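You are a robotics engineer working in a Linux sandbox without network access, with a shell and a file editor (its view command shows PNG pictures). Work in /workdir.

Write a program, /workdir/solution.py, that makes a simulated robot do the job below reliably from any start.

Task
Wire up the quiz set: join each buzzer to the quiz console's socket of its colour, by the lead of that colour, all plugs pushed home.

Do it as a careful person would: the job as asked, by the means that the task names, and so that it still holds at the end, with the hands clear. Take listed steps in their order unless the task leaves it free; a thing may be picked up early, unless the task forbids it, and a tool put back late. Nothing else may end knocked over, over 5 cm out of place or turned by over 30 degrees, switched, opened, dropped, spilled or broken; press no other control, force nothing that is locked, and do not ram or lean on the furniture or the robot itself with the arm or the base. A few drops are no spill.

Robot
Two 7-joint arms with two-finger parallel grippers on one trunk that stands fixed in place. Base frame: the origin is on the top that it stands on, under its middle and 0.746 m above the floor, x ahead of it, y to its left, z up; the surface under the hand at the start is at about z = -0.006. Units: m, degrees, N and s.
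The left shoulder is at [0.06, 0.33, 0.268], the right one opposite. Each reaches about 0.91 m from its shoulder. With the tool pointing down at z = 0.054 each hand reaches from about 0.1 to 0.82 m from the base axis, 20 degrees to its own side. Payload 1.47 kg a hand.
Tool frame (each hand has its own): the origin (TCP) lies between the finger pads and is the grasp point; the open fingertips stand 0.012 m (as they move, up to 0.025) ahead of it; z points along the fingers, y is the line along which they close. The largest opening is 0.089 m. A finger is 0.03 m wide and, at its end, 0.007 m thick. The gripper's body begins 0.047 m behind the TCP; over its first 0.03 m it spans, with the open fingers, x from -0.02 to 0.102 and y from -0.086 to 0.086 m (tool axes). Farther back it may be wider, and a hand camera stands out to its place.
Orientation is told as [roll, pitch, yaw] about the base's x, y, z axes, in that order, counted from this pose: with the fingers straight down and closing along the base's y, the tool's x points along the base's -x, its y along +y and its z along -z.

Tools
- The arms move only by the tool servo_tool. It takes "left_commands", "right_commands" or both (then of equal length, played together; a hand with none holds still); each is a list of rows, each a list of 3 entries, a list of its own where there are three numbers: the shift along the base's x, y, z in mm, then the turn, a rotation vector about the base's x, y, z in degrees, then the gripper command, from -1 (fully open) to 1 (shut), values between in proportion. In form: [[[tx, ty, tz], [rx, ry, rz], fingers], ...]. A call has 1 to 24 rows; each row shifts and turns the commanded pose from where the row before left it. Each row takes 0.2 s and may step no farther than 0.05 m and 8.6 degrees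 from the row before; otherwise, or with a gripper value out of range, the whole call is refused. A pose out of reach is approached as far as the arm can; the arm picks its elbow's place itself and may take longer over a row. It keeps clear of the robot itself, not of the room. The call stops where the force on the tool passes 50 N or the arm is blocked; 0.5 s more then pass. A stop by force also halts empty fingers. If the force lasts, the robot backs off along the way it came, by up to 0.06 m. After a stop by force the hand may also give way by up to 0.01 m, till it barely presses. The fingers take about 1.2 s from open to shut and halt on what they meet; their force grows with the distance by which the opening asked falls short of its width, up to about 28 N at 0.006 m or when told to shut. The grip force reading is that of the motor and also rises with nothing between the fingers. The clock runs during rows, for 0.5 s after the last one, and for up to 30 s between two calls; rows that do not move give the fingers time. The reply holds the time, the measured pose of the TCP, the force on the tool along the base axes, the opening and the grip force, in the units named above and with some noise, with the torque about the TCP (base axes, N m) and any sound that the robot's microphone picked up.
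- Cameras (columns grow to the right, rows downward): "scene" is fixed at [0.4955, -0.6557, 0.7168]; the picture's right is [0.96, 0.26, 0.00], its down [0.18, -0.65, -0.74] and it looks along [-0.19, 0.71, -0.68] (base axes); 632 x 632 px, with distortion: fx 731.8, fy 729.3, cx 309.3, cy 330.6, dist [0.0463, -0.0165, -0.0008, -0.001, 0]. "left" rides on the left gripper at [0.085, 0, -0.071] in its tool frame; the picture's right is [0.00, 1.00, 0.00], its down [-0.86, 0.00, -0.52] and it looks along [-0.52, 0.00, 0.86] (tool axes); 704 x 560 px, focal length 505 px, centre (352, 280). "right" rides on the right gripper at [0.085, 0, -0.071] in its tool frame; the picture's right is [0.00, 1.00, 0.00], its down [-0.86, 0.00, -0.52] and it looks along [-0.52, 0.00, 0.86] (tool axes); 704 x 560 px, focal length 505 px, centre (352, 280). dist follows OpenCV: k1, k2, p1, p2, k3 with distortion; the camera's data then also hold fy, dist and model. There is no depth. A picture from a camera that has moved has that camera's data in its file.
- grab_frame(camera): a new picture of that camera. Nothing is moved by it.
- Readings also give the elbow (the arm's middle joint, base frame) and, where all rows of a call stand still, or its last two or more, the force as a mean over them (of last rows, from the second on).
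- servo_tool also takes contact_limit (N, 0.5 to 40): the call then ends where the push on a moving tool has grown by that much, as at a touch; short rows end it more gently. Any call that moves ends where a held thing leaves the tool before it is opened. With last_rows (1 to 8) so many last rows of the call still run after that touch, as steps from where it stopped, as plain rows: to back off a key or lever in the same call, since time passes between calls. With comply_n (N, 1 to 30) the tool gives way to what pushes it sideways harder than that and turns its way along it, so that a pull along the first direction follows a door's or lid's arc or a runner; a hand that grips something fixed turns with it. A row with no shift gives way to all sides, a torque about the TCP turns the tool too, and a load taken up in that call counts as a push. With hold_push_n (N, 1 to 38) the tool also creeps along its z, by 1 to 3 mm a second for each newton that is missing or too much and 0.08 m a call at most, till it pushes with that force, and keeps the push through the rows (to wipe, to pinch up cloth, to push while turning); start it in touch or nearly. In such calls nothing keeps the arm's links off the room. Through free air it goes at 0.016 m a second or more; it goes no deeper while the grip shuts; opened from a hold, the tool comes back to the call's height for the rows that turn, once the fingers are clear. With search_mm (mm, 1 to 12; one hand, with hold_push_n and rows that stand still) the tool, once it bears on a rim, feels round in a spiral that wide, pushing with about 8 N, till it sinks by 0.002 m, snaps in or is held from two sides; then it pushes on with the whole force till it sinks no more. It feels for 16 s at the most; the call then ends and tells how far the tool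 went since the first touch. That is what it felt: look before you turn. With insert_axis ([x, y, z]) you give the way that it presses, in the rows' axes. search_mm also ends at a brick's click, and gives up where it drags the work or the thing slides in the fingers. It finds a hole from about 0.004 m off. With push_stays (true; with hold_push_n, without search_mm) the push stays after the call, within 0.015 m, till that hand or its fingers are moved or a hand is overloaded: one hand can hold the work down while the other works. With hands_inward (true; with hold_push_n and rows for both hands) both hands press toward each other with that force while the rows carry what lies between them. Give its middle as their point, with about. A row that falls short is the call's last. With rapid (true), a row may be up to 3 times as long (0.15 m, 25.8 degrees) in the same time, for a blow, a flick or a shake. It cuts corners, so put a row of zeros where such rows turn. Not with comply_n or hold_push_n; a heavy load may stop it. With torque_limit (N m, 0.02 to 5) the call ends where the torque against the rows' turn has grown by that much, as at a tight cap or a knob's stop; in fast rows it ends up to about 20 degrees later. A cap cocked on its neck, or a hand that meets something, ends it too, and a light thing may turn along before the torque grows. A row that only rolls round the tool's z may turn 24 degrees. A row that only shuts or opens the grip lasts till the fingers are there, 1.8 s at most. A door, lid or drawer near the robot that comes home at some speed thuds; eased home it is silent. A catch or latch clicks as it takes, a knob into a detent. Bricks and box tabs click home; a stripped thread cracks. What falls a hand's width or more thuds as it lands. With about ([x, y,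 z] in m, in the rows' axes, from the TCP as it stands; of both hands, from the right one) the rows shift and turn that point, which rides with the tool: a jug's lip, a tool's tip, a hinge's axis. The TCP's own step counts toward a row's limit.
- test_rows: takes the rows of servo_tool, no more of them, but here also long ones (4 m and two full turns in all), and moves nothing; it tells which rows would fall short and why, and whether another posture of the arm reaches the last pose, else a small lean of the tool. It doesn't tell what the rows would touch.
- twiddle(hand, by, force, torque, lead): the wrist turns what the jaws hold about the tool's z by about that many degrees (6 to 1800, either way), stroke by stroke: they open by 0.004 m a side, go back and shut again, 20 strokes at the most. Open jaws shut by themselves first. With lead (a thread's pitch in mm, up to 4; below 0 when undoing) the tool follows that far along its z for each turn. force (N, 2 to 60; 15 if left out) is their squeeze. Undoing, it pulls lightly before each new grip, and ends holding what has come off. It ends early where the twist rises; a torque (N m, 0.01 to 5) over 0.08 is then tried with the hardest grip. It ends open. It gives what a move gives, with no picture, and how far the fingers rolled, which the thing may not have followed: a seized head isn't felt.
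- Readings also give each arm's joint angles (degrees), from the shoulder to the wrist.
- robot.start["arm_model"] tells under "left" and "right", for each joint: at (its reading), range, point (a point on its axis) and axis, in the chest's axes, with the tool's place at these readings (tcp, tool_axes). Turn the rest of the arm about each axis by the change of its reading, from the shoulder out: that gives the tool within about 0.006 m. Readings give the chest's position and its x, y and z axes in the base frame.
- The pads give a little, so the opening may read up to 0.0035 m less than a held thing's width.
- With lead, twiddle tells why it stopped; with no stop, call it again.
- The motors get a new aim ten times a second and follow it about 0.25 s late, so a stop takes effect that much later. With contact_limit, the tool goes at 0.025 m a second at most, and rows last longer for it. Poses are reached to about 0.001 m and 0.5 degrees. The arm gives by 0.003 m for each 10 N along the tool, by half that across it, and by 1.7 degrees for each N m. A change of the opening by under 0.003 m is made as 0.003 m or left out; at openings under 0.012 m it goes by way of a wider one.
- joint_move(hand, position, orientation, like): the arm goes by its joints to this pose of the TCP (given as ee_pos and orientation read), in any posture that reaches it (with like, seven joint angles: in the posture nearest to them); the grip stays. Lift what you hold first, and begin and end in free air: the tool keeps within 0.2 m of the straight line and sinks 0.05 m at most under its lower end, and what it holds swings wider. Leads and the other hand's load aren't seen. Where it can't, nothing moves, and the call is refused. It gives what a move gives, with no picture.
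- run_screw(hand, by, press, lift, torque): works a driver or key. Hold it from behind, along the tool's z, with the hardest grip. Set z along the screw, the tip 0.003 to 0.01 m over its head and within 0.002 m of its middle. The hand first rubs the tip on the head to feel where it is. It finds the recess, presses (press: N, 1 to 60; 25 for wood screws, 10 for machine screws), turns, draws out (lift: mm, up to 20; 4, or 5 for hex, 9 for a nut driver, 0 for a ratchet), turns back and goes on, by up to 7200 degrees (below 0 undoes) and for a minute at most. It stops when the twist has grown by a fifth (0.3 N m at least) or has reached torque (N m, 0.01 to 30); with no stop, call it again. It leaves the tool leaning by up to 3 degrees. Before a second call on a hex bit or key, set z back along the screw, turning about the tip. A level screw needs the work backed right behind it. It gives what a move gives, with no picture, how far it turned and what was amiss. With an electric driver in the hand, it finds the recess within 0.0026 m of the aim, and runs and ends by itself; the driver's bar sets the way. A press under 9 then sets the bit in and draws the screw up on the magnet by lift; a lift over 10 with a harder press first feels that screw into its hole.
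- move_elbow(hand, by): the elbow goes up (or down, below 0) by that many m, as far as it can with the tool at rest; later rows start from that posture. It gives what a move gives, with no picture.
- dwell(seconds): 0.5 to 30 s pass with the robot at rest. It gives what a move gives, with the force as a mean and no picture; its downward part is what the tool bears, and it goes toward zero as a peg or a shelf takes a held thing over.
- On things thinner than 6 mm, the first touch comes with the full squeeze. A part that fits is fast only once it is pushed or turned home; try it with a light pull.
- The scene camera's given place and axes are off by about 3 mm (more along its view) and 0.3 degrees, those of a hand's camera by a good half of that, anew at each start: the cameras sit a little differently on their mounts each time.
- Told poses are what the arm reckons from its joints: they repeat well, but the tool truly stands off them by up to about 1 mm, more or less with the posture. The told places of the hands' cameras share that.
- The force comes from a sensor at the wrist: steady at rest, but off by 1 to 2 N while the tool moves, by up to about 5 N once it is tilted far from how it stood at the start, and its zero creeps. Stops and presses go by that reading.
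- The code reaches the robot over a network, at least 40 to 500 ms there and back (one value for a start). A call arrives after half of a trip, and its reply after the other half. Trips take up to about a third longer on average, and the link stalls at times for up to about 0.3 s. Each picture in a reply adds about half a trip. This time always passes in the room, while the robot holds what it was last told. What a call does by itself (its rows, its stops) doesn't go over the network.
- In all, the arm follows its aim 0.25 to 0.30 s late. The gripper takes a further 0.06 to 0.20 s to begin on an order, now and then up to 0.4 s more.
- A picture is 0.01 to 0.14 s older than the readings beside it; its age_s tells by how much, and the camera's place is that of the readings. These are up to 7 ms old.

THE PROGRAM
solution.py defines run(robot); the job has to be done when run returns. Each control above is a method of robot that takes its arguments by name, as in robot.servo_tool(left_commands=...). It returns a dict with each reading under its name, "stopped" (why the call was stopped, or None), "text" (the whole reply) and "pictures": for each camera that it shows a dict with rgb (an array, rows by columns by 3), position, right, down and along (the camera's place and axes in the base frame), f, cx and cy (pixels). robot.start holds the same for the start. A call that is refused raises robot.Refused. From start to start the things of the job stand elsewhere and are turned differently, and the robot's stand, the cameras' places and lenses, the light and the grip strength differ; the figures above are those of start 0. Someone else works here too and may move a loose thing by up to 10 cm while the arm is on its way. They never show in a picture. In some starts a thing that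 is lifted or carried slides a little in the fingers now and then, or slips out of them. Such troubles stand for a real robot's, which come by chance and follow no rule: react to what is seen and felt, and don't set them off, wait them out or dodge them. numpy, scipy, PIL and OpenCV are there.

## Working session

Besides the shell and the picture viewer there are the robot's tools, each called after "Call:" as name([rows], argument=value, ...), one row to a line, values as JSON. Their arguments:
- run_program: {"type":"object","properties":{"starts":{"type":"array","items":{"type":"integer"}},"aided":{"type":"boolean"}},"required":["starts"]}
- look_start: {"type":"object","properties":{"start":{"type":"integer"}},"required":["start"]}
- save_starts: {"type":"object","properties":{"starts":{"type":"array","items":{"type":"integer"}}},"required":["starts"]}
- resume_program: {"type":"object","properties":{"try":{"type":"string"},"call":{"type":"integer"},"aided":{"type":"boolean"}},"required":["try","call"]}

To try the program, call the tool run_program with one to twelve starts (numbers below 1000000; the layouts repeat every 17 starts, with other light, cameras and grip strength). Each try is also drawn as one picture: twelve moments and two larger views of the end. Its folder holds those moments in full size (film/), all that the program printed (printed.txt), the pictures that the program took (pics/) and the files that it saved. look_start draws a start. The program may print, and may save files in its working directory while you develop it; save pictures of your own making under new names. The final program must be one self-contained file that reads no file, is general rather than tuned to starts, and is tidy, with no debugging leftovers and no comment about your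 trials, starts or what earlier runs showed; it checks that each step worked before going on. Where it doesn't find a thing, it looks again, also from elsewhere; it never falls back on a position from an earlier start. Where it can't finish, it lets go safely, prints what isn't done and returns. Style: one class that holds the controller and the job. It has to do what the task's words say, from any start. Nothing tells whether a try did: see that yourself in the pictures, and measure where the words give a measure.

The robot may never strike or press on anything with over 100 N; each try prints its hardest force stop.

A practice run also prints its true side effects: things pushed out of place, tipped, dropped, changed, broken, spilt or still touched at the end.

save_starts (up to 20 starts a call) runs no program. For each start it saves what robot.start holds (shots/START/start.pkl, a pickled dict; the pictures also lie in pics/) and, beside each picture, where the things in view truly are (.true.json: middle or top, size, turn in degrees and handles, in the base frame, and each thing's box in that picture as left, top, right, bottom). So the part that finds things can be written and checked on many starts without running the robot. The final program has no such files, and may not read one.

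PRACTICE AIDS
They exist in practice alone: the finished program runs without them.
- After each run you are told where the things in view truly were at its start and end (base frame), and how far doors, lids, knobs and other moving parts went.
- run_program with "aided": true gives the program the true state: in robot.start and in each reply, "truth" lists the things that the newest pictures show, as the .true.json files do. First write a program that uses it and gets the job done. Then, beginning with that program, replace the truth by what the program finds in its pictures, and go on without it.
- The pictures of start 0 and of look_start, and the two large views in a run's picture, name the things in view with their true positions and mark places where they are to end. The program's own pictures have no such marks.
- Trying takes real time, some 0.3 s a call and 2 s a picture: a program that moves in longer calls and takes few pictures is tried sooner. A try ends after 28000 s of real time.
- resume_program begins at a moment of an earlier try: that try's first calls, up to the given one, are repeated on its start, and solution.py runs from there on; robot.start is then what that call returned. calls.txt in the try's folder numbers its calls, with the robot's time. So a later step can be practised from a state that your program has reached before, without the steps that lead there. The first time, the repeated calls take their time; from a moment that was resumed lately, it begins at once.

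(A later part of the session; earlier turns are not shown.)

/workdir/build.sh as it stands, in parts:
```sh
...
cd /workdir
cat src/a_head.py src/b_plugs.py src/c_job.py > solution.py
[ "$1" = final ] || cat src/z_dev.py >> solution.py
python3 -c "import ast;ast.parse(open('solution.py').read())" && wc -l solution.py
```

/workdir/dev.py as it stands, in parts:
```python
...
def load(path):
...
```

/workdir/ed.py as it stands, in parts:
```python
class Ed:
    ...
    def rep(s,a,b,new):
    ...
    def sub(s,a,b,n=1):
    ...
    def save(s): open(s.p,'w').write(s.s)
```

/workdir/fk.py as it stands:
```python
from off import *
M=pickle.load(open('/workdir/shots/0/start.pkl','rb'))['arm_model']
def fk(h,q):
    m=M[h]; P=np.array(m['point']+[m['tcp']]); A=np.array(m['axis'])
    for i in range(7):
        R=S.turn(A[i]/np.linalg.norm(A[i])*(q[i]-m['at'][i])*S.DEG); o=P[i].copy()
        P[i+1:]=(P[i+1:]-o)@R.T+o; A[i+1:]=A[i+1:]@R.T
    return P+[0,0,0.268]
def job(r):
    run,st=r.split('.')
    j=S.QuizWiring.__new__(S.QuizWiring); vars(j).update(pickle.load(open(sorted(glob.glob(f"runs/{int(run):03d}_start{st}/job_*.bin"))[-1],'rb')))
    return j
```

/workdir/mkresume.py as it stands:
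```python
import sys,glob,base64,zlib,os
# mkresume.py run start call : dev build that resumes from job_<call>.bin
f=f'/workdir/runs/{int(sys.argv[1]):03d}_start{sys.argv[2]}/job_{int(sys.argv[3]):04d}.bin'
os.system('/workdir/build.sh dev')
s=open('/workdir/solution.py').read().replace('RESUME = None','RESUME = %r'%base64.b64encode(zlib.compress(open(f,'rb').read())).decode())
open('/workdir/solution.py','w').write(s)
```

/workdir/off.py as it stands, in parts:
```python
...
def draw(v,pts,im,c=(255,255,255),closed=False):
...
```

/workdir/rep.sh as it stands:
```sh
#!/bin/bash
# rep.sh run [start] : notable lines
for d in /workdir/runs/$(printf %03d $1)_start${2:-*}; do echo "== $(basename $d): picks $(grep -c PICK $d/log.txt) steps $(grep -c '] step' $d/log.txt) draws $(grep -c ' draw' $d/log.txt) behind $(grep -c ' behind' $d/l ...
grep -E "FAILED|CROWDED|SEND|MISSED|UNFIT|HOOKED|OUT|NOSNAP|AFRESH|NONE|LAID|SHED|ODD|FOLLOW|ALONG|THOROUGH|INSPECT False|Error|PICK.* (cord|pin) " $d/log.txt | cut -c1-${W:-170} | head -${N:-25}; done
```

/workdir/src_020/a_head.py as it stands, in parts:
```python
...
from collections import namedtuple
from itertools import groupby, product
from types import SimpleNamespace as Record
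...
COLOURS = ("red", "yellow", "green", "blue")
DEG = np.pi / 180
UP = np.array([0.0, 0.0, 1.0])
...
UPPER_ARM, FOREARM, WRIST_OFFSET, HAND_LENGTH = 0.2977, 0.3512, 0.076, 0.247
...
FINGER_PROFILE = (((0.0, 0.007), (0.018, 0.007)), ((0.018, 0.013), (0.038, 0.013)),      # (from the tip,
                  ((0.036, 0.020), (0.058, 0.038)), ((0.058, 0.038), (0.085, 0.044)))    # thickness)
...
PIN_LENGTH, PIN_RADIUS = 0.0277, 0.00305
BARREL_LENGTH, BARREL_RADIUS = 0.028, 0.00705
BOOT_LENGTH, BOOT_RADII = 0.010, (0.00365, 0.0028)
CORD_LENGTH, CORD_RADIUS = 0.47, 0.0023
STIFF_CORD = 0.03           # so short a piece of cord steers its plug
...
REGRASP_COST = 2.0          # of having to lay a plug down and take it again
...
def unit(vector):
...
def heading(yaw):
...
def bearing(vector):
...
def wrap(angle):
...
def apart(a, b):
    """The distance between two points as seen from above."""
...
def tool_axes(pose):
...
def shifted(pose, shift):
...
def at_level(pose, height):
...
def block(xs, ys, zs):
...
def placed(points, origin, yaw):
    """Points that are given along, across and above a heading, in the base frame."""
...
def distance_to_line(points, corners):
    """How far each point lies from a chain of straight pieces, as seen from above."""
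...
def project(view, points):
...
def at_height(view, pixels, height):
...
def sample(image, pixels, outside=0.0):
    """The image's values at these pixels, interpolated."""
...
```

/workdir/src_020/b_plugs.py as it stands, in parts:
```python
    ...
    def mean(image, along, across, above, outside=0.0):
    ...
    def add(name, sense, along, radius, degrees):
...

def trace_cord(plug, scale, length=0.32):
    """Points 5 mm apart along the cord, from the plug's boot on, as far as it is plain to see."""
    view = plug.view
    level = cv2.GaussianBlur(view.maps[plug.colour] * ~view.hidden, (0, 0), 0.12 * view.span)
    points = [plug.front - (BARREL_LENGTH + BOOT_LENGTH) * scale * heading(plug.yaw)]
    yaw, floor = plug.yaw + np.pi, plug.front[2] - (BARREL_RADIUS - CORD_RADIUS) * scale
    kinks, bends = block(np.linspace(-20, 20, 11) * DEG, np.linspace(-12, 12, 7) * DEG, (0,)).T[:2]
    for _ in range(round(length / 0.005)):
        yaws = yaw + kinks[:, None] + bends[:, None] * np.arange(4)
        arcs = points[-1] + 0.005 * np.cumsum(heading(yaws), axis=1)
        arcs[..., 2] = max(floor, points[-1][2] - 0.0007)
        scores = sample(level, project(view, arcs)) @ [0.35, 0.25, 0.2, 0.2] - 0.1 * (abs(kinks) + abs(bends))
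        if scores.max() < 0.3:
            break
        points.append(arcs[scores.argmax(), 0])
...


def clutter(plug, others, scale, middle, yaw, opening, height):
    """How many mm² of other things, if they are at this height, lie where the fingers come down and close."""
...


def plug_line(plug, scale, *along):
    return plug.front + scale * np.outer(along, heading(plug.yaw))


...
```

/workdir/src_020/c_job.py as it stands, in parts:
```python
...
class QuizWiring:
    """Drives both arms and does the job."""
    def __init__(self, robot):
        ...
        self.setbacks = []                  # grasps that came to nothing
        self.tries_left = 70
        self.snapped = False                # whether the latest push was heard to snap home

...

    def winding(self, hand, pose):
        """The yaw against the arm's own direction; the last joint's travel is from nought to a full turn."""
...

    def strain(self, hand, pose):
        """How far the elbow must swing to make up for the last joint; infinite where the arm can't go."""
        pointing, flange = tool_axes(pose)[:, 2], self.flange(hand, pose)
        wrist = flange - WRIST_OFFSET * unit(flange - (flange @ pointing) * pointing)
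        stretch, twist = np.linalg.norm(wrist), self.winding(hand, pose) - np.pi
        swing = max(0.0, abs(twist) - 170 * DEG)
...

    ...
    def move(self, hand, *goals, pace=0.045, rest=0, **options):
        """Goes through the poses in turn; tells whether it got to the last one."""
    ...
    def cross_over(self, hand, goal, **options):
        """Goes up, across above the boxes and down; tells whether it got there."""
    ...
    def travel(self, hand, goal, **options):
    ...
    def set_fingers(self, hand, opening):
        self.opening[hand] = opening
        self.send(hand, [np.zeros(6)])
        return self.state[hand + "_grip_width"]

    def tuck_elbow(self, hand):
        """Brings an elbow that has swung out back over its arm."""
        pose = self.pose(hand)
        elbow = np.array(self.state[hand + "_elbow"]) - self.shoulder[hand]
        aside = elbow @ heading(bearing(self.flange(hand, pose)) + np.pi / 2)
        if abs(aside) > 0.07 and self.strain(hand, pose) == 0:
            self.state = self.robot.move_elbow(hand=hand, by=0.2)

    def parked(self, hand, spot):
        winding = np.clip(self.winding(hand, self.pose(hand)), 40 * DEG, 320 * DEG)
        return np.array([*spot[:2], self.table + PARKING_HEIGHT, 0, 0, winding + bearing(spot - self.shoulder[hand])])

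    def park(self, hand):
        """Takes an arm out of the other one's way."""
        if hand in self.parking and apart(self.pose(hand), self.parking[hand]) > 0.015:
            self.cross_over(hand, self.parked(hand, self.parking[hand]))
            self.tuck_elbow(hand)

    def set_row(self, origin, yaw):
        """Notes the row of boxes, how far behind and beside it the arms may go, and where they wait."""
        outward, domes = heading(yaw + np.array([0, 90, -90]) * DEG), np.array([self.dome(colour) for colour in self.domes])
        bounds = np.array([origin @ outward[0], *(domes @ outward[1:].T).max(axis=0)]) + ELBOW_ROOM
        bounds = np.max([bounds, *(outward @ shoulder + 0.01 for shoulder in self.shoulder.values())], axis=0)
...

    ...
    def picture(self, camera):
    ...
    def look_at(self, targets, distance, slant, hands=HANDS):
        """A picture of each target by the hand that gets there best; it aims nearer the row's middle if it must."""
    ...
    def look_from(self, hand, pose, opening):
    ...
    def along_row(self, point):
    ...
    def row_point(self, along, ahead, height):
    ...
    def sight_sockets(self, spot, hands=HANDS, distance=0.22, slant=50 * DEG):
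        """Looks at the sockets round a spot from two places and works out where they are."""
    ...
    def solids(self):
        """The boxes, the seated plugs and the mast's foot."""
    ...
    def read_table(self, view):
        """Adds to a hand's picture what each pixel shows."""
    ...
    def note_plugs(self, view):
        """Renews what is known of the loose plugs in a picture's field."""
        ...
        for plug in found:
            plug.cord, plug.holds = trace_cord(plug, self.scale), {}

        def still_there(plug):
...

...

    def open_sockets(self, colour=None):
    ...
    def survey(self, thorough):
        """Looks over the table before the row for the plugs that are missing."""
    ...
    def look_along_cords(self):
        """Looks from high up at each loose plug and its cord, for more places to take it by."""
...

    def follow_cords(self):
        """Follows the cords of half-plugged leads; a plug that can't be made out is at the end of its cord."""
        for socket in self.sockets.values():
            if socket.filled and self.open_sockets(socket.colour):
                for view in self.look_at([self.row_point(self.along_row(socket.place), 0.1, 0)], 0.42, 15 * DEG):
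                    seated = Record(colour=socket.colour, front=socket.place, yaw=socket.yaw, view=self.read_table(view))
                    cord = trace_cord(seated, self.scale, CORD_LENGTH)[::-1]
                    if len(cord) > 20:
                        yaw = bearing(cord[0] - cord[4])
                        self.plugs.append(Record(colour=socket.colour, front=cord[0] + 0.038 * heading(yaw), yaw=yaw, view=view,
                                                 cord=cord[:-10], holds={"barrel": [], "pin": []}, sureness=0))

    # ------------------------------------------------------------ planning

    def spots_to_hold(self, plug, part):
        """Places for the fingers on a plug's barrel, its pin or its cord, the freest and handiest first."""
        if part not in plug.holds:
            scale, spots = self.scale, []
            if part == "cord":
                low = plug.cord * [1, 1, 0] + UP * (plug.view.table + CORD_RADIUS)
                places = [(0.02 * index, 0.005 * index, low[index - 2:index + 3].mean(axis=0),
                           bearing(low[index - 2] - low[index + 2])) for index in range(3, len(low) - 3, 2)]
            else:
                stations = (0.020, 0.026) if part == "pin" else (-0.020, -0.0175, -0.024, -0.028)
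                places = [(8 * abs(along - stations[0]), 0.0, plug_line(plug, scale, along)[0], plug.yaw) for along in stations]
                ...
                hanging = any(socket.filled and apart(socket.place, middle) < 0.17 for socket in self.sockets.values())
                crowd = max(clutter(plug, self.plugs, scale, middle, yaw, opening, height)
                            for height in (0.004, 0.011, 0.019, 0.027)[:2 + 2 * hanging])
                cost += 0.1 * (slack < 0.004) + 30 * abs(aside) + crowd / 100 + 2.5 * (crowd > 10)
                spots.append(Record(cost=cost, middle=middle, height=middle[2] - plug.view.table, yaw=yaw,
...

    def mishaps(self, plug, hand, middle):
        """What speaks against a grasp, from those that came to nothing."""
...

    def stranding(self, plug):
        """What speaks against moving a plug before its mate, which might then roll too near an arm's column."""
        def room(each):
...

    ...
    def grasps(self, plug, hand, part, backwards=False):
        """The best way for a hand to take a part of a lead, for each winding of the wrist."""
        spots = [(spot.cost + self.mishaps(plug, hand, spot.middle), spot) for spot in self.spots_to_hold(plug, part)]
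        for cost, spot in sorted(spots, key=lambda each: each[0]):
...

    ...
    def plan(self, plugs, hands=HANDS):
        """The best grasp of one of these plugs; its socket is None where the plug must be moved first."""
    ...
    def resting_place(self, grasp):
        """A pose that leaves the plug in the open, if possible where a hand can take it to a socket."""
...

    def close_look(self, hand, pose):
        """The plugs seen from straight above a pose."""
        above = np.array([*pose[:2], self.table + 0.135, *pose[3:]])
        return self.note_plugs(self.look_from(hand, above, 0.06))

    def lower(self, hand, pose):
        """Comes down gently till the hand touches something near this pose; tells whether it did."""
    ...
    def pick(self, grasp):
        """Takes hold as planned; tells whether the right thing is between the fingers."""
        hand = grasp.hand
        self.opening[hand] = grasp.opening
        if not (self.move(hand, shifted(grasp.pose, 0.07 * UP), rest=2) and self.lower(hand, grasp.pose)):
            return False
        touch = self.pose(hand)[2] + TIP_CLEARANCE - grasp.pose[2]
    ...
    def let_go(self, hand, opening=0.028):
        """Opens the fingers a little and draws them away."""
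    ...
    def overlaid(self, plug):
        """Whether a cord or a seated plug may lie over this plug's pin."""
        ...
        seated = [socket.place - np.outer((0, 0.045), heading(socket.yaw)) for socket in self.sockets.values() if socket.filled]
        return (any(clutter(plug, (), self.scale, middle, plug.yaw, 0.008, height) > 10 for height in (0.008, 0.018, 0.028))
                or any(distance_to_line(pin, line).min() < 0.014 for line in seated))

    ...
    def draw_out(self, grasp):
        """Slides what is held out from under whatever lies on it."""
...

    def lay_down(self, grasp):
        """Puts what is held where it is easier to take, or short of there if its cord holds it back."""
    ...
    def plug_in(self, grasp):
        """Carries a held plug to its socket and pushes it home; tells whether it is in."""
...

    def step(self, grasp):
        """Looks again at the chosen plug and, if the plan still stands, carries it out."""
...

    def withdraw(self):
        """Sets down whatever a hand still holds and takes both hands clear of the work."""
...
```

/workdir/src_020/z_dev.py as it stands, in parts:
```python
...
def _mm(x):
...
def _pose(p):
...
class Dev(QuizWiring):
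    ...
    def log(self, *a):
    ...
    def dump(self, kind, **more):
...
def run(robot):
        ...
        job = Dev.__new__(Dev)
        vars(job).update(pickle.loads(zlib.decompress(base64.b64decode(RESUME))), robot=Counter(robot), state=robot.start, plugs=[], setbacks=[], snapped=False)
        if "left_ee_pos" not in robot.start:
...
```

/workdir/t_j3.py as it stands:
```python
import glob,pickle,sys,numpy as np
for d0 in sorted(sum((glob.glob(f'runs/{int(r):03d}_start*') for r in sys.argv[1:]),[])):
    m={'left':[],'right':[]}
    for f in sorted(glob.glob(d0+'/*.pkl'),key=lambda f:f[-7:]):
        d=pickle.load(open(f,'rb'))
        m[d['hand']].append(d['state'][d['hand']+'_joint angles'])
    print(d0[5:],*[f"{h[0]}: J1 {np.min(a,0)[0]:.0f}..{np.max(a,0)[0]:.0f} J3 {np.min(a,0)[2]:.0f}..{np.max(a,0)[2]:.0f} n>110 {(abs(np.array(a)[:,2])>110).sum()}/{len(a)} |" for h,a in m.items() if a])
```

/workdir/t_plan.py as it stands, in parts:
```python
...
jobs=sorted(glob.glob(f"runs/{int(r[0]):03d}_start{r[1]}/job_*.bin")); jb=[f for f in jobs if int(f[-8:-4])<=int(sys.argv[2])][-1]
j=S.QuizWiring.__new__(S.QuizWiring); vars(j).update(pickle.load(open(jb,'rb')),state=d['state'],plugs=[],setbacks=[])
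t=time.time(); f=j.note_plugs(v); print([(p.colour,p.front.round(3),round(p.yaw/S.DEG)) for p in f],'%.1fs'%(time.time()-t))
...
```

View /workdir/runs/020_start103/film.png

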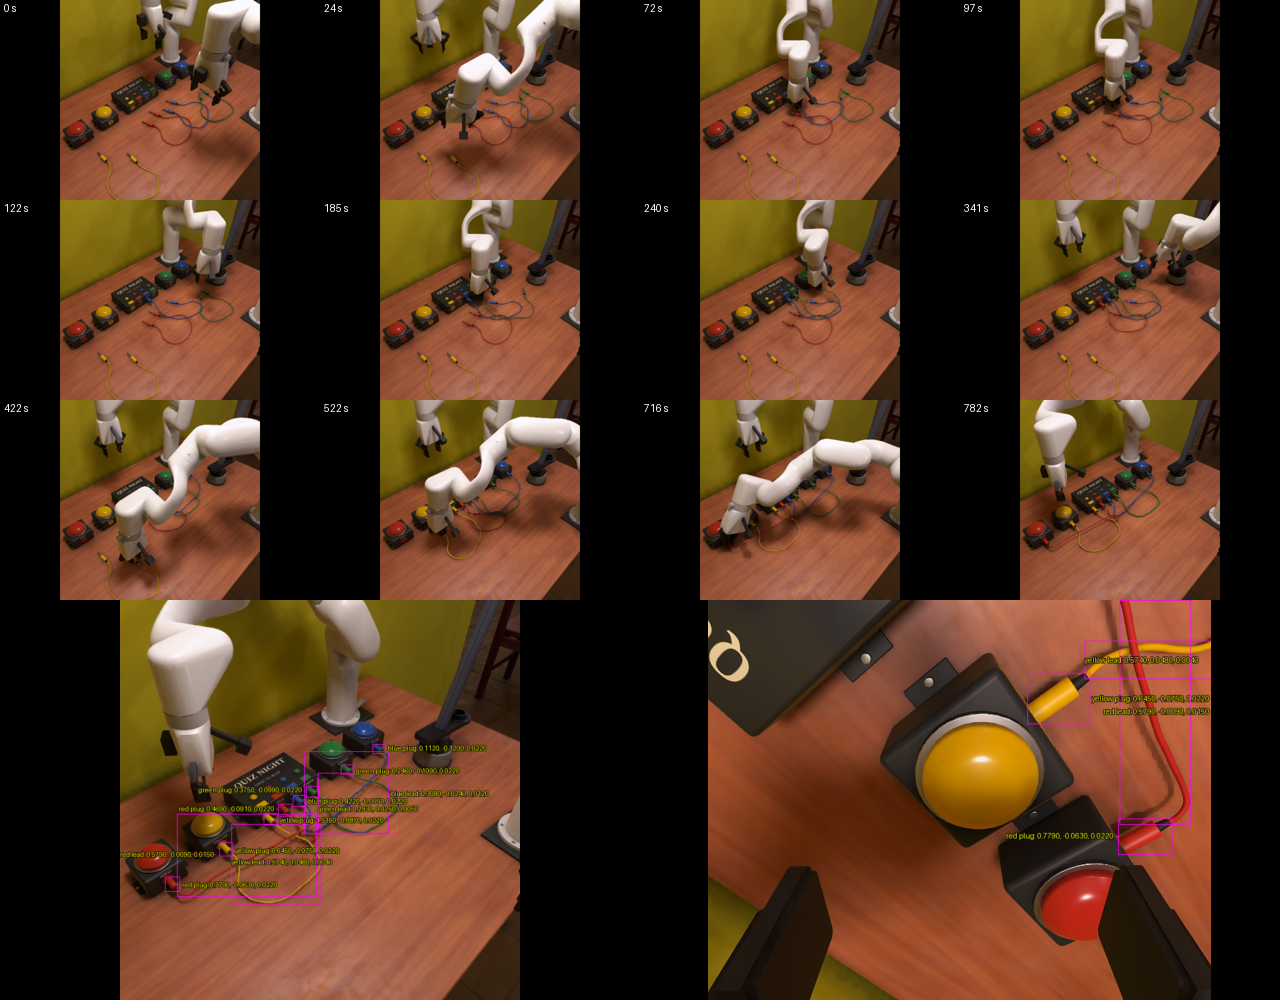

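```bash
cd /workdir && python3 - <<'E'
from fk import *
for r in ('20.103','20.108'):
    j=job(r); last=None
    run,st=r.split('.')
    for f in sorted(glob.glob(f"runs/{int(run):03d}_start{st}/*.pkl"),key=lambda f:f[-7:]):
        d=pickle.load(open(f,'rb'))
        q=np.round(d['state']['right_joint angles'])
        if d['hand']=='left' and (last is None or abs(q-last).max()>2):
            P=fk('right',q); print(r,f[-7:-4],q,np.round((P-j.row.origin)@S.heading(j.row.yaw)*1000)[2:]); last=q
E
grep -c move_elbow runs/020_start*/calls.txt; ls runs | tail -25
```

```text
20.103 007 [ -8. -10.  14. 126.   3.  64. -56.] [181. 180. 182. 182. 183. 182.]
20.103 026 [ -8. -10.  14. 126.   3.  64. -82.] [181. 180. 182. 182. 183. 182.]
20.103 037 [-10. -10.  15. 126.   3.  64. -94.] [179. 179. 187. 187. 190. 190.]
20.103 042 [ -5. -10.  11. 126.   2.  64. -93.] [183. 183. 183. 183. 184. 185.]
20.103 048 [ -9. -10.  14. 126.   2.  63. -94.] [180. 180. 188. 188. 191. 193.]
20.103 054 [-15. -10.  20. 127.   4.  63. -95.] [175. 175. 185. 185. 188. 188.]
20.103 060 [-19. -10.  24. 126.   5.  63. -96.] [171. 172. 183. 183. 186. 185.]
20.108 007 [ -20.  -10.   12.  126.    2.   63. -125.] [156. 159. 181. 181. 187. 187.]
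20.108 009 [-18. -10.  11. 126.   2.  63. -57.] [158. 160. 175. 175. 179. 180.]
20.108 022 [ -28.  -10.   20.  126.    4.   63. -103.] [150. 152. 177. 177. 183. 183.]
20.108 033 [-14. -10.   7. 126.   1.  64. -57.] [162. 163. 177. 177. 181. 182.]
20.108 039 [ -9.  -9.   2. 126.   0.  64. -43.] [166. 168. 181. 181. 184. 184.]
20.108 043 [  1. -10.  -7. 126.  -2.  64. -38.] [175. 176. 179. 179. 180. 182.]
20.108 050 [ -4. -10.  -3. 126.  -0.  63. -62.] [170. 172. 183. 183. 185. 184.]
20.108 054 [ -13.  -10.    6.  126.    1.   64. -114.] [163. 164. 178. 178. 182. 182.]
20.108 058 [ -9. -10.   2. 126.   0.  63. -74.] [166. 168. 180. 180. 184. 185.]
20.108 065 [-13.  -9.   6. 126.   1.  64. -73.] [163. 165. 179. 179. 182. 182.]
20.108 070 [ -4. -10.  -3. 126.  -0.  64. -56.] [170. 172. 183. 183. 185. 183.]
runs/020_start102/calls.txt:7
runs/020_start103/calls.txt:9
runs/020_start104/calls.txt:4
runs/020_start106/calls.txt:7
runs/020_start107/calls.txt:11
runs/020_start108/calls.txt:2
013_start6
014_start1
014_start4
014_start6
015_start11
015_start12
015_start13
015_start14
015_start8
015_start9
016_start9
017_start9
018_start9
019_start10
019_start15
019_start16
019_start25
019_start26
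019_start3
020_start102
020_start103
020_start104
020_start106
020_start107
020_start108
```

```bash
cd /workdir && python3 - <<'E'
from ed import Ed
b=Ed('b_plugs.py')
b.rep('def clutter(', 'def plug_line(', '''def shows_cord(plug, points):
    """How well a plug's picture shows its colour along each line of points."""
    return sample(plug.view.maps[plug.colour], project(plug.view, points)).mean(axis=-1)


def cord_anew(plug, view, middle):
    """A plug as known before, with its cord laid over what a new picture shows of it round a place."""
    anew = Record(**{**vars(plug), "view": view, "earlier": [], "holds": {"barrel": [], "pin": []}})
    piece = plug.cord[apart(plug.cord, middle) < 0.03][:, None] + 0.0015 * heading(np.arange(4) * np.pi / 2)
    shifts = block(*[np.arange(-0.012, 0.0121, 0.001)] * 2, (view.table - plug.view.table,))
    shift = shifts[(shows_cord(anew, piece.reshape(-1, 3) + shifts[:, None]) - 10 * apart(shifts, (0, 0))).argmax()]
    anew.front, anew.cord = plug.front + shift, plug.cord + shift
    return anew


def clutter(plug, scale, offsets, height, unseen):
    """At how many of these places from a plug's front its picture shows other things, if they are at this height."""
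    view = plug.view
    pixels = project(view, offsets + [*plug.front[:2], view.table + height])
    hidden = unseen and (sample(np.float32(view.hidden), pixels, outside=1.0) > 0.5).sum()
    points = at_height(view, pixels[sample(view.things, pixels) > 0.5], plug.front[2] - 0.003)
    own = distance_to_line(points, plug_line(plug, scale, 0.002, 0.002 - BARREL_LENGTH)) < BARREL_RADIUS * scale + 0.002
    own |= distance_to_line(points, np.vstack([plug_line(plug, scale, PIN_LENGTH), plug.cord])) < 0.0048
    return int((~own).sum() + hidden)


def crowding(plug, others, scale, middle, yaw, opening, heights):
    """How many mm² of other things lie where the fingers come down and close, by every picture of the plug."""
    across = opening / 2 + FINGER_PROFILE[0][0][1] + 0.002
    footprint = placed(block(np.arange(-0.017, 0.0171, 0.001), np.arange(-across, across, 0.001), (0,)), middle, yaw)
    most = sum((distance_to_line(footprint, plug_line(other, scale, PIN_LENGTH, -0.037)) < PIN_RADIUS * scale).sum()
               for other in others if apart(other.front, middle) < 0.08)
    offsets = (footprint - plug.front) * [1, 1, 0]
    for height in heights:
        if (seen := clutter(plug, scale, offsets, height, unseen=False)) > most:
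            most = max(most, min([seen] + [clutter(old, scale, offsets, height, unseen=True) for old in plug.earlier]))
    return most


''')
b.save()

c=Ed('c_job.py')
c.sub('''        self.tries_left = 70
''','''        self.tries_left = 90
        self.picks = 0                      # how often the fingers have been among the leads
        self.wavering = 0                   # how many plans have been given up since then
''')
c.sub('''    def winding(self, hand, pose):''','''    def wrist(self, hand, pose):
        """From the shoulder to the wrist."""
        pointing, flange = tool_axes(pose)[:, 2], self.flange(hand, pose)
        return flange - WRIST_OFFSET * unit(flange - (flange @ pointing) * pointing)

    def winding(self, hand, pose):''')
c.sub('''        pointing, flange = tool_axes(pose)[:, 2], self.flange(hand, pose)
        wrist = flange - WRIST_OFFSET * unit(flange - (flange @ pointing) * pointing)
        stretch,''','''        wrist, flange = self.wrist(hand, pose), self.flange(hand, pose)
        stretch,''')
c.rep('    def tuck_elbow(', '    def parked(', '''    def tuck_elbow(self, hand):
        """Brings an elbow that has swung out back over its arm, the sooner where it has little room."""
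        pose, elbow = self.pose(hand), np.array(self.state[hand + "_elbow"])
        swing = abs(unit(np.cross(self.wrist(hand, pose), elbow - self.shoulder[hand]))[2])
        cramped = (self.row.outward @ elbow > self.row.bounds - 0.09).any()
        if swing > (0.14 if cramped else 0.33) and self.strain(hand, pose) == 0:
            self.state = self.robot.move_elbow(hand=hand, by=0.2)

    def wound_up(self, hand):
        """Whether the first and third joints have turned far against each other."""
        return abs(self.state[hand + "_joint angles"][2]) > 115

    def unwind(self, hand):
        """Changes to the posture that has the same elbow and hand, with those two joints half a turn back."""
        first, second, third, *rest = self.state[hand + "_joint angles"]
        like = [first - float(np.copysign(180, first)), -second, third - float(np.copysign(180, third)), *rest]
        with suppress(self.robot.Refused):
            self.state = self.robot.joint_move(hand=hand, position=list(self.state[hand + "_ee_pos"]),
                                               orientation=list(self.state[hand + "_orientation"]), like=like)

''')
c.rep('    def park(', '    def set_row(', '''    def park(self, hand):
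        """Takes an arm out of the other one's way, and unwinds it there."""
        if hand in self.parking and apart(self.pose(hand), self.parking[hand]) > 0.015:
            self.tuck_elbow(hand)
            if self.cross_over(hand, self.parked(hand, self.parking[hand])):
                self.tuck_elbow(hand)
                if self.wound_up(hand):
                    self.unwind(hand)

''')
c.sub('''        self.opening[hand] = opening
        self.travel(hand, pose)
''','''        self.opening[hand] = opening
        if self.wound_up(hand):
            self.park(hand)
        self.travel(hand, pose)
''')
c.sub('''            plug.cord, plug.holds = trace_cord(plug, self.scale), {}
''','''            same = [old for old in self.plugs if (old.colour, old.picks) == (plug.colour, self.picks)
                    and apart(old.front, plug.front) < 0.008 and abs(wrap(old.yaw - plug.yaw)) < 8 * DEG]
            plug.earlier = [seen for old in same for seen in (old, *old.earlier)][:3]
            plug.cord, plug.holds, plug.picks = trace_cord(plug, self.scale), {}, self.picks
''')
c.rep('    def follow_cords(', '    # ------------------------------------------------------------ planning', '''    def follow_cords(self):
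        """Follows the cords of half-plugged leads; a plug that can't be made out is at the end of its cord."""
        for socket, goal in product(self.sockets.values(), self.open_sockets()):
            if socket.filled and socket.colour == goal.colour:
                along = self.along_row(socket.place + (0.4, 0.0, 0.2)[self.tries_left % 3] * (goal.place - socket.place))
                for view in self.look_at([self.row_point(along, 0.1, 0)], 0.42, 15 * DEG):
                    seated = Record(colour=socket.colour, front=socket.place, yaw=socket.yaw, view=self.read_table(view))
                    cord = trace_cord(seated, self.scale, CORD_LENGTH)[::-1]
                    if len(cord) > 20:
                        yaw = bearing(cord[0] - cord[4])
                        yield Record(colour=socket.colour, front=cord[0] + 0.038 * heading(yaw), yaw=yaw, view=view,
                                     cord=cord[:-10], holds={"barrel": [], "pin": []}, earlier=[], sureness=1.0)

''')
c.sub('''                           bearing(low[index - 2] - low[index + 2])) for index in range(3, len(low) - 3, 2)]
''','''                           bearing(low[index - 2] - low[index + 2])) for index in range(3, len(low) - 3, 2)
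                          if shows_cord(plug, plug.cord[index - 2:index + 3]) > 0.5]
''')
c.sub('''            scale, spots = self.scale, []
''','''            scale, spots = self.scale, []
            others = [other for other in self.plugs if other.colour != plug.colour or apart(other.front, plug.front) > 0.012]
''')
c.sub('''                crowd = max(clutter(plug, self.plugs, scale, middle, yaw, opening, height)
                            for height in (0.004, 0.011, 0.019, 0.027)[:2 + 2 * hanging])
''','''                crowd = crowding(plug, others, scale, middle, yaw, opening, (0.004, 0.011, 0.019, 0.027)[:2 + 2 * hanging])
''')
c.rep('    def mishaps(', '    def stranding(', '''    def mishaps(self, plug, hand, part, middle):
        """What speaks against a grasp, from those that came to nothing."""
        return sum(grasp.weight * (0.15 + 0.15 * (grasp.hand == hand) + 0.4 * (grasp.part == part == "pin")
                                   + (apart(grasp.middle, middle) < 0.003))
                   for grasp in self.setbacks if grasp.plug.colour == plug.colour)

''')
c.sub('self.mishaps(plug, hand, spot.middle)','self.mishaps(plug, hand, part, spot.middle)')
c.rep('    def close_look(', '    def lower(', '''    def close_look(self, hand, pose):
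        """A picture from straight above a pose."""
        return self.look_from(hand, at_level(pose, self.table + 0.135), 0.06)

''')
c.sub('''        self.opening[hand] = grasp.opening
        if not (self.move(hand, shifted(grasp.pose, 0.07 * UP), rest=2) and self.lower(hand, grasp.pose)):
''','''        self.opening[hand], self.picks, self.wavering = grasp.opening, self.picks + 1, 0
        if not (self.cross_over(hand, shifted(grasp.pose, 0.07 * UP)) and self.lower(hand, grasp.pose)):
''')
c.sub('''        return (any(clutter(plug, (), self.scale, middle, plug.yaw, 0.008, height) > 10 for height in (0.008, 0.018, 0.028))
''','''        return (crowding(plug, (), self.scale, middle, plug.yaw, 0.008, (0.008, 0.018, 0.028)) > 10
''')
c.rep('    def step(', '    def withdraw(', '''    def sight_goal(self, grasp):
        """Lets the hand that is to do the plugging see the socket with its own camera."""
        if grasp.socket and grasp.hand not in {*grasp.socket.seen, *grasp.socket.looked}:
            grasp.socket.looked.add(grasp.hand)
            self.sight_sockets(grasp.socket.place, [grasp.hand])

    def confirmed(self, grasp):
        """Looks at a chosen grasp from close by; gives it as it is seen there, or None if that calls for a new plan."""
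        view, plug = self.close_look(grasp.hand, grasp.pose), grasp.plug
        near = [new for new in self.note_plugs(view) if new.colour == plug.colour and apart(new.front, plug.front) < 0.012]
        if grasp.part == "cord" and not (near and len(near[0].cord) > grasp.trail / 0.005 + 3):
            near = [cord_anew(plug, view, grasp.middle)]
        fresh = self.plan(near, [grasp.hand])
        if fresh and (self.wavering > 2 or (apart(fresh.pose, grasp.pose) < 0.07 and fresh.cost < grasp.cost + 0.8
                                            and abs(fresh.pose[5] - grasp.pose[5]) < 40 * DEG)):
            return fresh
        plug.holds[grasp.part], grasp.weight = [], 0.2
        self.setbacks.append(grasp)
        self.wavering += 1
        return None

    def step(self, grasp):
        """Carries out a grasp, if it stands a closer look, and what is to follow it."""
        hand, colour, done = grasp.hand, grasp.plug.colour, False
        self.sight_goal(grasp)
        if not (grasp := self.confirmed(grasp)):
            return
        self.sight_goal(grasp)
        if not self.pick(grasp):
            self.let_go(hand, grasp.opening)
        else:
            if grasp.trail < STIFF_CORD and (grasp.part != "barrel" or grasp.crowded or self.overlaid(grasp.plug)):
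                self.draw_out(grasp)
            if grasp.socket:
                done = self.plug_in(grasp)
            else:
                self.lay_down(grasp)
        self.plugs = [plug for plug in self.plugs if plug.colour != colour
                      or (grasp.part != "cord" and apart(plug.front, grasp.plug.front) > 0.012)]
        if done:
            self.setbacks = [each for each in self.setbacks if each.plug.colour != colour]
        else:
            self.setbacks.append(grasp)
            self.note_plugs(self.close_look(hand, self.pose(hand)))

    def plug_in_loose_plugs(self):
        """Goes on till all sockets are filled or no more can be done."""
        blind = 0
        while self.open_sockets() and self.tries_left and blind < 4:
            self.tries_left -= 1
            grasp = self.plan(self.plugs)
            if len(self.plugs) < len(self.open_sockets()) and not (grasp and grasp.cost < REGRASP_COST):
                self.survey(thorough=blind == 2)
                grasp = self.plan(self.plugs)
            if not grasp or grasp.crowded:
                self.look_along_cords()
                grasp = self.plan(self.plugs)
            if not grasp or grasp.crowded:
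                grasp = self.plan(self.plugs + list(self.follow_cords()))
            if grasp:
                blind = 0
                self.step(grasp)
            else:
                blind, self.plugs = blind + 1, []

''')
c.save()
a=Ed('a_head.py')
a.sub('from itertools','from contextlib import suppress\nfrom itertools')
a.save()
z=Ed('z_dev.py')
z.rep('    def follow_cords(', '    def lay_down(', '''    def follow_cords(self):
        out = list(super().follow_cords())
        self.log("  FOLLOW", [(p.colour, _mm(p.front), len(p.cord)) for p in out])
        if out:
            self.dump("table", hand=out[-1].view.hand, solids=[tuple(x) for x in self.solids()], pose=self.pose(out[-1].view.hand), found=[(p.colour, p.front, p.yaw, p.cord) for p in out])
        return out

    def unwind(self, hand):
        q, p = self.state[hand + "_joint angles"], self.pose(hand)
        super().unwind(hand)
        self.log("  UNWIND", hand, np.round(q).astype(int), np.round(self.state[hand + "_joint angles"]).astype(int), _pose(p), _pose(self.pose(hand)), self.state["stopped"])

    def tuck_elbow(self, hand):
        calls, e = self.robot.calls, np.array(self.state[hand + "_elbow"])
        super().tuck_elbow(hand)
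        if calls != self.robot.calls:
            sw = [unit(np.cross(self.wrist(hand, self.pose(hand)), x - self.shoulder[hand]))[2] for x in (e, np.array(self.state[hand + "_elbow"]))]
            self.log("  tuck", hand, "%.2f -> %.2f" % tuple(sw), "ODD " + self.state["stopped"] if self.state["stopped"] else "")

''')
z.sub('plugs=[], setbacks=[], snapped=False)','plugs=[], setbacks=[], snapped=False, picks=0, wavering=0, tries_left=60)')
z.save()
E
./build.sh dev; sed -i 's/plugs=\[\],setbacks=\[\])/plugs=[],setbacks=[],picks=0,wavering=0)/' t_plan.py
```

```text
1796 solution.py
```

```bash
cd /workdir && cat > t_seq.py <<'E'
# t_seq.py RUN.START jobcall n n n : feed pictures in turn, plan after each
from off import *
import time
r=sys.argv[1]; run,st=r.split('.')
jobs=sorted(glob.glob(f"runs/{int(run):03d}_start{st}/job_*.bin")); jb=[f for f in jobs if int(f[-8:-4])<=int(sys.argv[2])][-1]
j=S.QuizWiring.__new__(S.QuizWiring); vars(j).update(pickle.load(open(jb,'rb')),plugs=[],setbacks=[],picks=0,wavering=0)
for n in sys.argv[3:]:
    d,v=load(f'{r}:{n}'); j.state=d['state']
    t=time.time(); f=j.note_plugs(v)
    for p in f:
        g=j.plan([p])
        print(n,p.colour,len(p.earlier),g and (g.hand,g.part,(g.pose[:3]*1000).round(),(g.pose[3:]/S.DEG).round(),g.socket and g.socket.box,round(g.cost,2),g.crowded),'%.1fs'%(time.time()-t))
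E
python3 t_seq.py 20.104 192 32 33 34 35; python3 - <<'E'
import sys; sys.argv=['x','20.104','355','52']
exec(open('/workdir/t_seq.py').read())
d,v=load('20.104:85'); j.state=d['state']; j.read_table(v)
p=[p for p in j.plugs if p.colour=='red'][0]; print(len(p.cord))
# trace from the picture's edge as a stand-in
s=j.sockets['yellow','buzzer']
seated=S.Record(colour='yellow',front=s.place,yaw=s.yaw,view=v)
cord=S.trace_cord(seated,j.scale,S.CORD_LENGTH)[::-1]; print(len(cord))
yaw=S.bearing(cord[0]-cord[4])
r=S.Record(colour='yellow',front=cord[0]+0.038*S.heading(yaw),yaw=yaw,view=v,cord=cord[:-10],holds={"barrel":[],"pin":[]},earlier=[],sureness=1.0)
t=time.time(); sp=j.spots_to_hold(r,'cord'); print(len(sp),sum(not x.crowded for x in sp),time.time()-t)
d,v2=load('20.104:83'); j.state=d['state']; j.read_table(v2)
for x in sp[::16]:
    a=S.cord_anew(r,v2,x.middle); print(x.trail,x.crowded,((a.front-r.front)*1000).round(1),len(j.spots_to_hold(a,'cord')))
E
```

```text
32 red 0 ('right', 'barrel', array([403., -64.,  18.]), array([  0.,  -0., 326.]), 'console', np.float64(4.33), True) 0.5s
32 green 0 ('right', 'pin', array([ 409., -289.,   18.]), array([  0.,  -0., 322.]), None, np.float64(2.55), False) 1.0s
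33 green 1 ('right', 'barrel', array([ 367., -255.,   18.]), array([  0.,  -0., 321.]), 'console', np.float64(0.91), False) 0.5s
34 green 2 ('right', 'barrel', array([ 368., -255.,   18.]), array([  0.,  -0., 322.]), 'console', np.float64(0.92), False) 0.6s
35 green 3 ('right', 'barrel', array([ 368., -255.,   18.]), array([  0.,  -0., 321.]), 'console', np.float64(0.9), False) 0.5s
52 red 0 ('right', 'barrel', array([403., -64.,  18.]), array([  0.,  -0., 325.]), 'console', np.float64(4.48), True) 0.4s
2
1Traceback (most recent call last):
  File "<stdin>", line 9, in <module>
IndexError: index 4 is out of bounds for axis 0 with size 1
```

```bash
cd /workdir && python3 - <<'E'
import sys; sys.argv=['x','20.104','355']
exec(open('/workdir/t_seq.py').read())
ims=[]
for n in (85,83):
  d,v=load(f'20.104:{n}'); j.state=d['state']; j.read_table(v); im=np.uint8(v.rgb).copy()
  for k,s in j.sockets.items():
    if s.filled:
        cord=S.trace_cord(S.Record(colour=k[0],front=s.place,yaw=s.yaw,view=v),j.scale,S.CORD_LENGTH); print(n,k,len(cord),(cord[-1,2]-v.table).round(4)); draw(v,cord,im)
  ims.append(im)
Image.fromarray(np.hstack(ims)).save('view/a.png')
E
```

```text
85 ('green', 'buzzer') 88 0.0276
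85 ('blue', 'buzzer') 1 0.0304
85 ('yellow', 'console') 88 0.0242
85 ('green', 'console') 88 0.0251
85 ('blue', 'console') 8 0.0255
85 ('red', 'buzzer') 1 0.029
85 ('yellow', 'buzzer') 1 0.0286
83 ('green', 'buzzer') 10 0.0276
83 ('blue', 'buzzer') 1 0.0304
83 ('yellow', 'console') 85 0.0242
83 ('green', 'console') 64 0.0251
83 ('blue', 'console') 9 0.0253
83 ('red', 'buzzer') 1 0.029
83 ('yellow', 'buzzer') 1 0.0286
```

View /workdir/view/a.png

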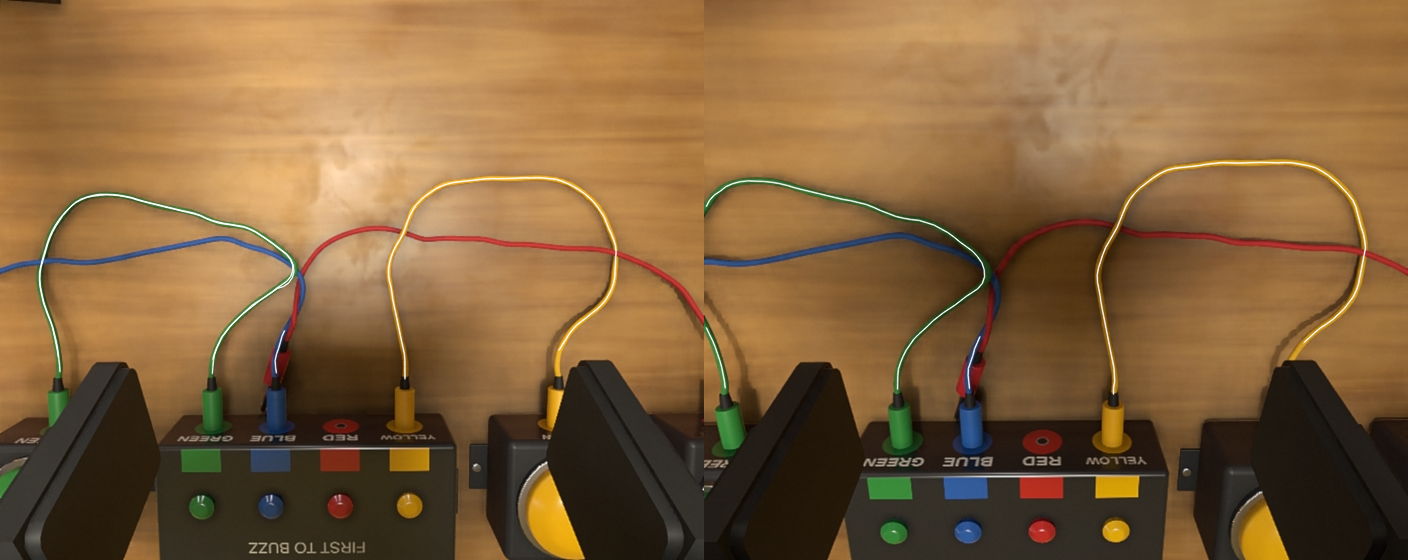

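```bash
cd /workdir && python3 - <<'E'
from ed import Ed
b=Ed('b_plugs.py')
b.rep('def trace_cord(', 'def cord_anew(', '''def trace_cord(view, colour, start, yaw):
    """Points 5 mm apart along a cord, from a start on, as far as it is plain to see."""
    level = cv2.GaussianBlur(view.maps[colour] * ~view.hidden, (0, 0), 0.12 * view.span)
    kinks, bends = block(np.linspace(-20, 20, 11) * DEG, np.linspace(-12, 12, 7) * DEG, (0,)).T[:2]
    points = [start]
    for _ in range(64):
        yaws = yaw + kinks[:, None] + bends[:, None] * np.arange(4)
        arcs = points[-1] + 0.005 * np.cumsum(heading(yaws), axis=1)
        arcs[..., 2] = max(view.table + CORD_RADIUS, points[-1][2] - 0.0007)
        scores = sample(level, project(view, arcs)) @ [0.35, 0.25, 0.2, 0.2] - 0.1 * (abs(kinks) + abs(bends))
        if scores.max() < 0.3:
            break
        points.append(arcs[scores.argmax(), 0])
        yaw = yaws[scores.argmax(), 0]
    return np.array(points)


def shows(view, colour, points):
    """How well a picture shows a colour along each line of points."""
    return sample(view.maps[colour], project(view, points)).mean(axis=-1)


def longest_cord(view, colour):
    """The longest piece of a cord that can be traced in a picture."""
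    pixels = np.argwhere(cv2.blur(view.maps[colour] * ~view.hidden, (3, 3)) > 0.8)[:, ::-1]
    seeds, yaws, pieces = at_height(view, pixels, view.table + CORD_RADIUS), np.arange(18) * 10 * DEG, []
    while len(seeds) and len(pieces) < 12:
        seed = seeds[len(seeds) // 2]
        yaw = yaws[shows(view, colour, seed + heading(yaws)[:, None] * np.linspace(-0.012, 0.012, 9)[:, None]).argmax()]
        behind, ahead = (trace_cord(view, colour, seed, way) for way in (yaw + np.pi, yaw))
        pieces.append(np.vstack([behind[:0:-1], ahead]))
        seeds = seeds[apart(seeds[:, None], pieces[-1]).min(axis=1) > 0.012]
    return max(pieces, key=len, default=[])


''')
b.sub('''    anew = Record(**{**vars(plug), "view": view, "earlier": [], "holds": {"barrel": [], "pin": []}})
''','')
b.sub('''    shift = shifts[(shows_cord(anew, piece.reshape(-1, 3) + shifts[:, None]) - 10 * apart(shifts, (0, 0))).argmax()]
    anew.front, anew.cord = plug.front + shift, plug.cord + shift
    return anew
''','''    scores = shows(view, plug.colour, piece.reshape(-1, 3) + shifts[:, None]) - 10 * apart(shifts, (0, 0))
    shift = shifts[scores.argmax()]
    return cord_only(view, plug.colour, plug.front + shift, plug.yaw, plug.cord + shift, plug.sureness)
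''')
b.sub('def cord_anew(','''def cord_only(view, colour, front, yaw, cord, sureness):
    """A plug that can only be taken by its cord, since no more of it is seen."""
    return Record(view=view, colour=colour, front=front, yaw=yaw, cord=cord, sureness=sureness, earlier=[],
                  holds={"barrel": [], "pin": []})


def cord_anew(''')
b.save()
c=Ed('c_job.py')
c.sub('''            plug.cord, plug.holds, plug.picks = trace_cord(plug, self.scale), {}, self.picks
''','''            boot = plug_line(plug, self.scale, -BARREL_LENGTH - BOOT_LENGTH)[0]
            plug.cord, plug.holds, plug.picks = trace_cord(view, plug.colour, boot, plug.yaw + np.pi), {}, self.picks
''')
c.sub('shows_cord(plug, plug.cord[index - 2:index + 3])','shows(plug.view, plug.colour, plug.cord[index - 2:index + 3])')
c.rep('    def follow_cords(', '    # ------------------------------------------------------------ planning', '''    def follow_cords(self):
        """Looks for the cords of the loose plugs; one that can't be made out is taken to be where its cord ends."""
        for colour in filter(self.open_sockets, COLOURS):
            sockets = [socket for socket in self.sockets.values() if socket.colour == colour]
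            along = np.mean([self.along_row(socket.place) for socket in sockets]) + 0.06 * (self.tries_left % 3 - 1)
            for view in self.look_at([self.row_point(along, 0.12, 0)], 0.4, 15 * DEG):
                cord = longest_cord(self.read_table(view), colour)
                if len(cord) > 16:
                    fast = [socket.place - 0.04 * heading(socket.yaw) for socket in sockets if socket.filled]
                    if apart(cord[[0, -1]], fast[0] if fast else self.row_point(along, 1.0, 0)).argmin() == 0:
                        cord = cord[::-1]
                    yaw = bearing(cord[0] - cord[4])
                    yield cord_only(view, colour, cord[0] + (BARREL_LENGTH + BOOT_LENGTH) * heading(yaw), yaw, cord[:-6], 1.0)

''')
c.save()
E
./build.sh dev; python3 - <<'E'
import sys; sys.argv=['x','20.104','355']
exec(open('/workdir/t_seq.py').read())
d,v=load('20.104:85'); j.state=d['state']
j.look_at=lambda *a:[v]
t=time.time(); ps=list(j.follow_cords()); g=j.plan(ps); print(time.time()-t,len(ps[0].cord),g.hand,g.part,g.trail,g.cost,g.crowded)
im=np.uint8(v.rgb).copy(); draw(v,ps[0].cord,im); cv2.circle(im,np.int32(S.project(v,g.middle)),6,(0,255,255))
q=j.resting_place(g); cv2.circle(im,np.int32(S.project(v,q[:3])),6,(255,0,255)); print(time.time()-t)
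for c in S.COLOURS[1:]: draw(v,S.longest_cord(v,c),im,(0,0,0))
d,v2=load('20.104:83'); j.state=d['state']; j.read_table(v2); a=S.cord_anew(ps[0],v2,g.middle); print((a.front-ps[0].front)*1000)
g2=j.plan([a],[g.hand]); print(g2.trail,g2.cost)
im2=np.uint8(v2.rgb).copy(); draw(v2,a.cord,im2); cv2.circle(im2,np.int32(S.project(v2,g2.middle)),6,(0,255,255))
Image.fromarray(np.hstack([im,im2])).save('view/a.png')
E
```

```text
1814 solution.py
0.7540316581726074 81 right cord 0.085 3.621538989975999 False
0.7803142070770264
[0.00000000e+00 1.38777878e-14 0.00000000e+00]
0.085 3.617879568232118
```

View /workdir/view/a.png

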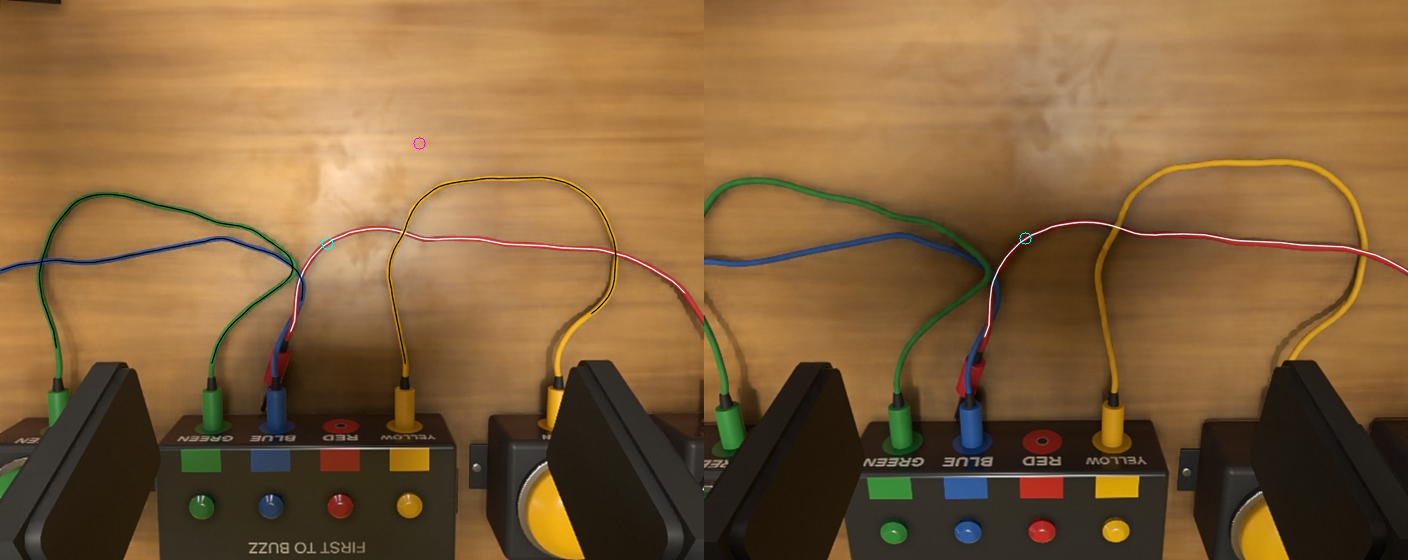

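```bash
cd /workdir
sed -i 's/FOLLOW|ALONG/FOLLOW|UNWIND|ALONG/' rep.sh; sed -n 353,357p runs/020_start104/calls.txt; python3 mkresume.py 20 104 355
```

```text
353 669.4 s servo_tool
354 671.6 s servo_tool
355 671.6 s grab_frame
356 674.0 s servo_tool
357 674.1 s grab_frame
1814 solution.py
```

Call:
resume_program(try="020_start104", call=355, aided=true)

```text
start 104: the program ran to its end; ended at 821 s after 69 calls; force stops 0; side effects: none; picture: runs/021_start104/film.png
truly, at the start (base frame, m): yellow lead middle [0.238, 0.098, -0.004]; yellow plug middle [0.32, 0.118, 0.0], turned -28.0 degrees; yellow plug middle [0.364, 0.216, 0.0], turned -45.0 degrees; red lead middle [0.264, -0.022, -0.001]; red plug middle [0.341, 0.014, 0.0], turned -49.0 degrees; red plug middle [0.401, 0.081, 0.0], turned -45.0 degrees; blue lead middle [0.269, -0.1, -0.004]; blue plug middle [0.395, -0.048, 0.0], turned -74.0 degrees; blue plug middle [0.403, -0.127, 0.0], turned -84.0 degrees; green lead middle [0.26, -0.266, -0.004]; green plug middle [0.386, -0.277, 0.0], turned -124.0 degrees; green plug middle [0.377, -0.357, 0.0], turned -105.0 degrees
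truly, at the end (base frame, m): yellow lead middle [0.326, 0.077, 0.004]; yellow plug middle [0.449, 0.033, 0.023], turned -85.0 degrees; yellow plug middle [0.44, 0.155, 0.023], turned -85.0 degrees; red lead middle [0.321, 0.12, 0.006]; red plug middle [0.453, -0.019, 0.023], turned -85.0 degrees; red plug middle [0.429, 0.29, 0.023], turned -85.0 degrees; blue lead middle [0.355, -0.22, 0.004]; blue plug middle [0.458, -0.07, 0.023], turned -85.0 degrees; blue plug middle [0.483, -0.378, 0.023], turned -86.0 degrees; green lead middle [0.346, -0.171, 0.004]; green plug middle [0.462, -0.121, 0.023], turned -85.0 degrees
All eight plugs are home.
```

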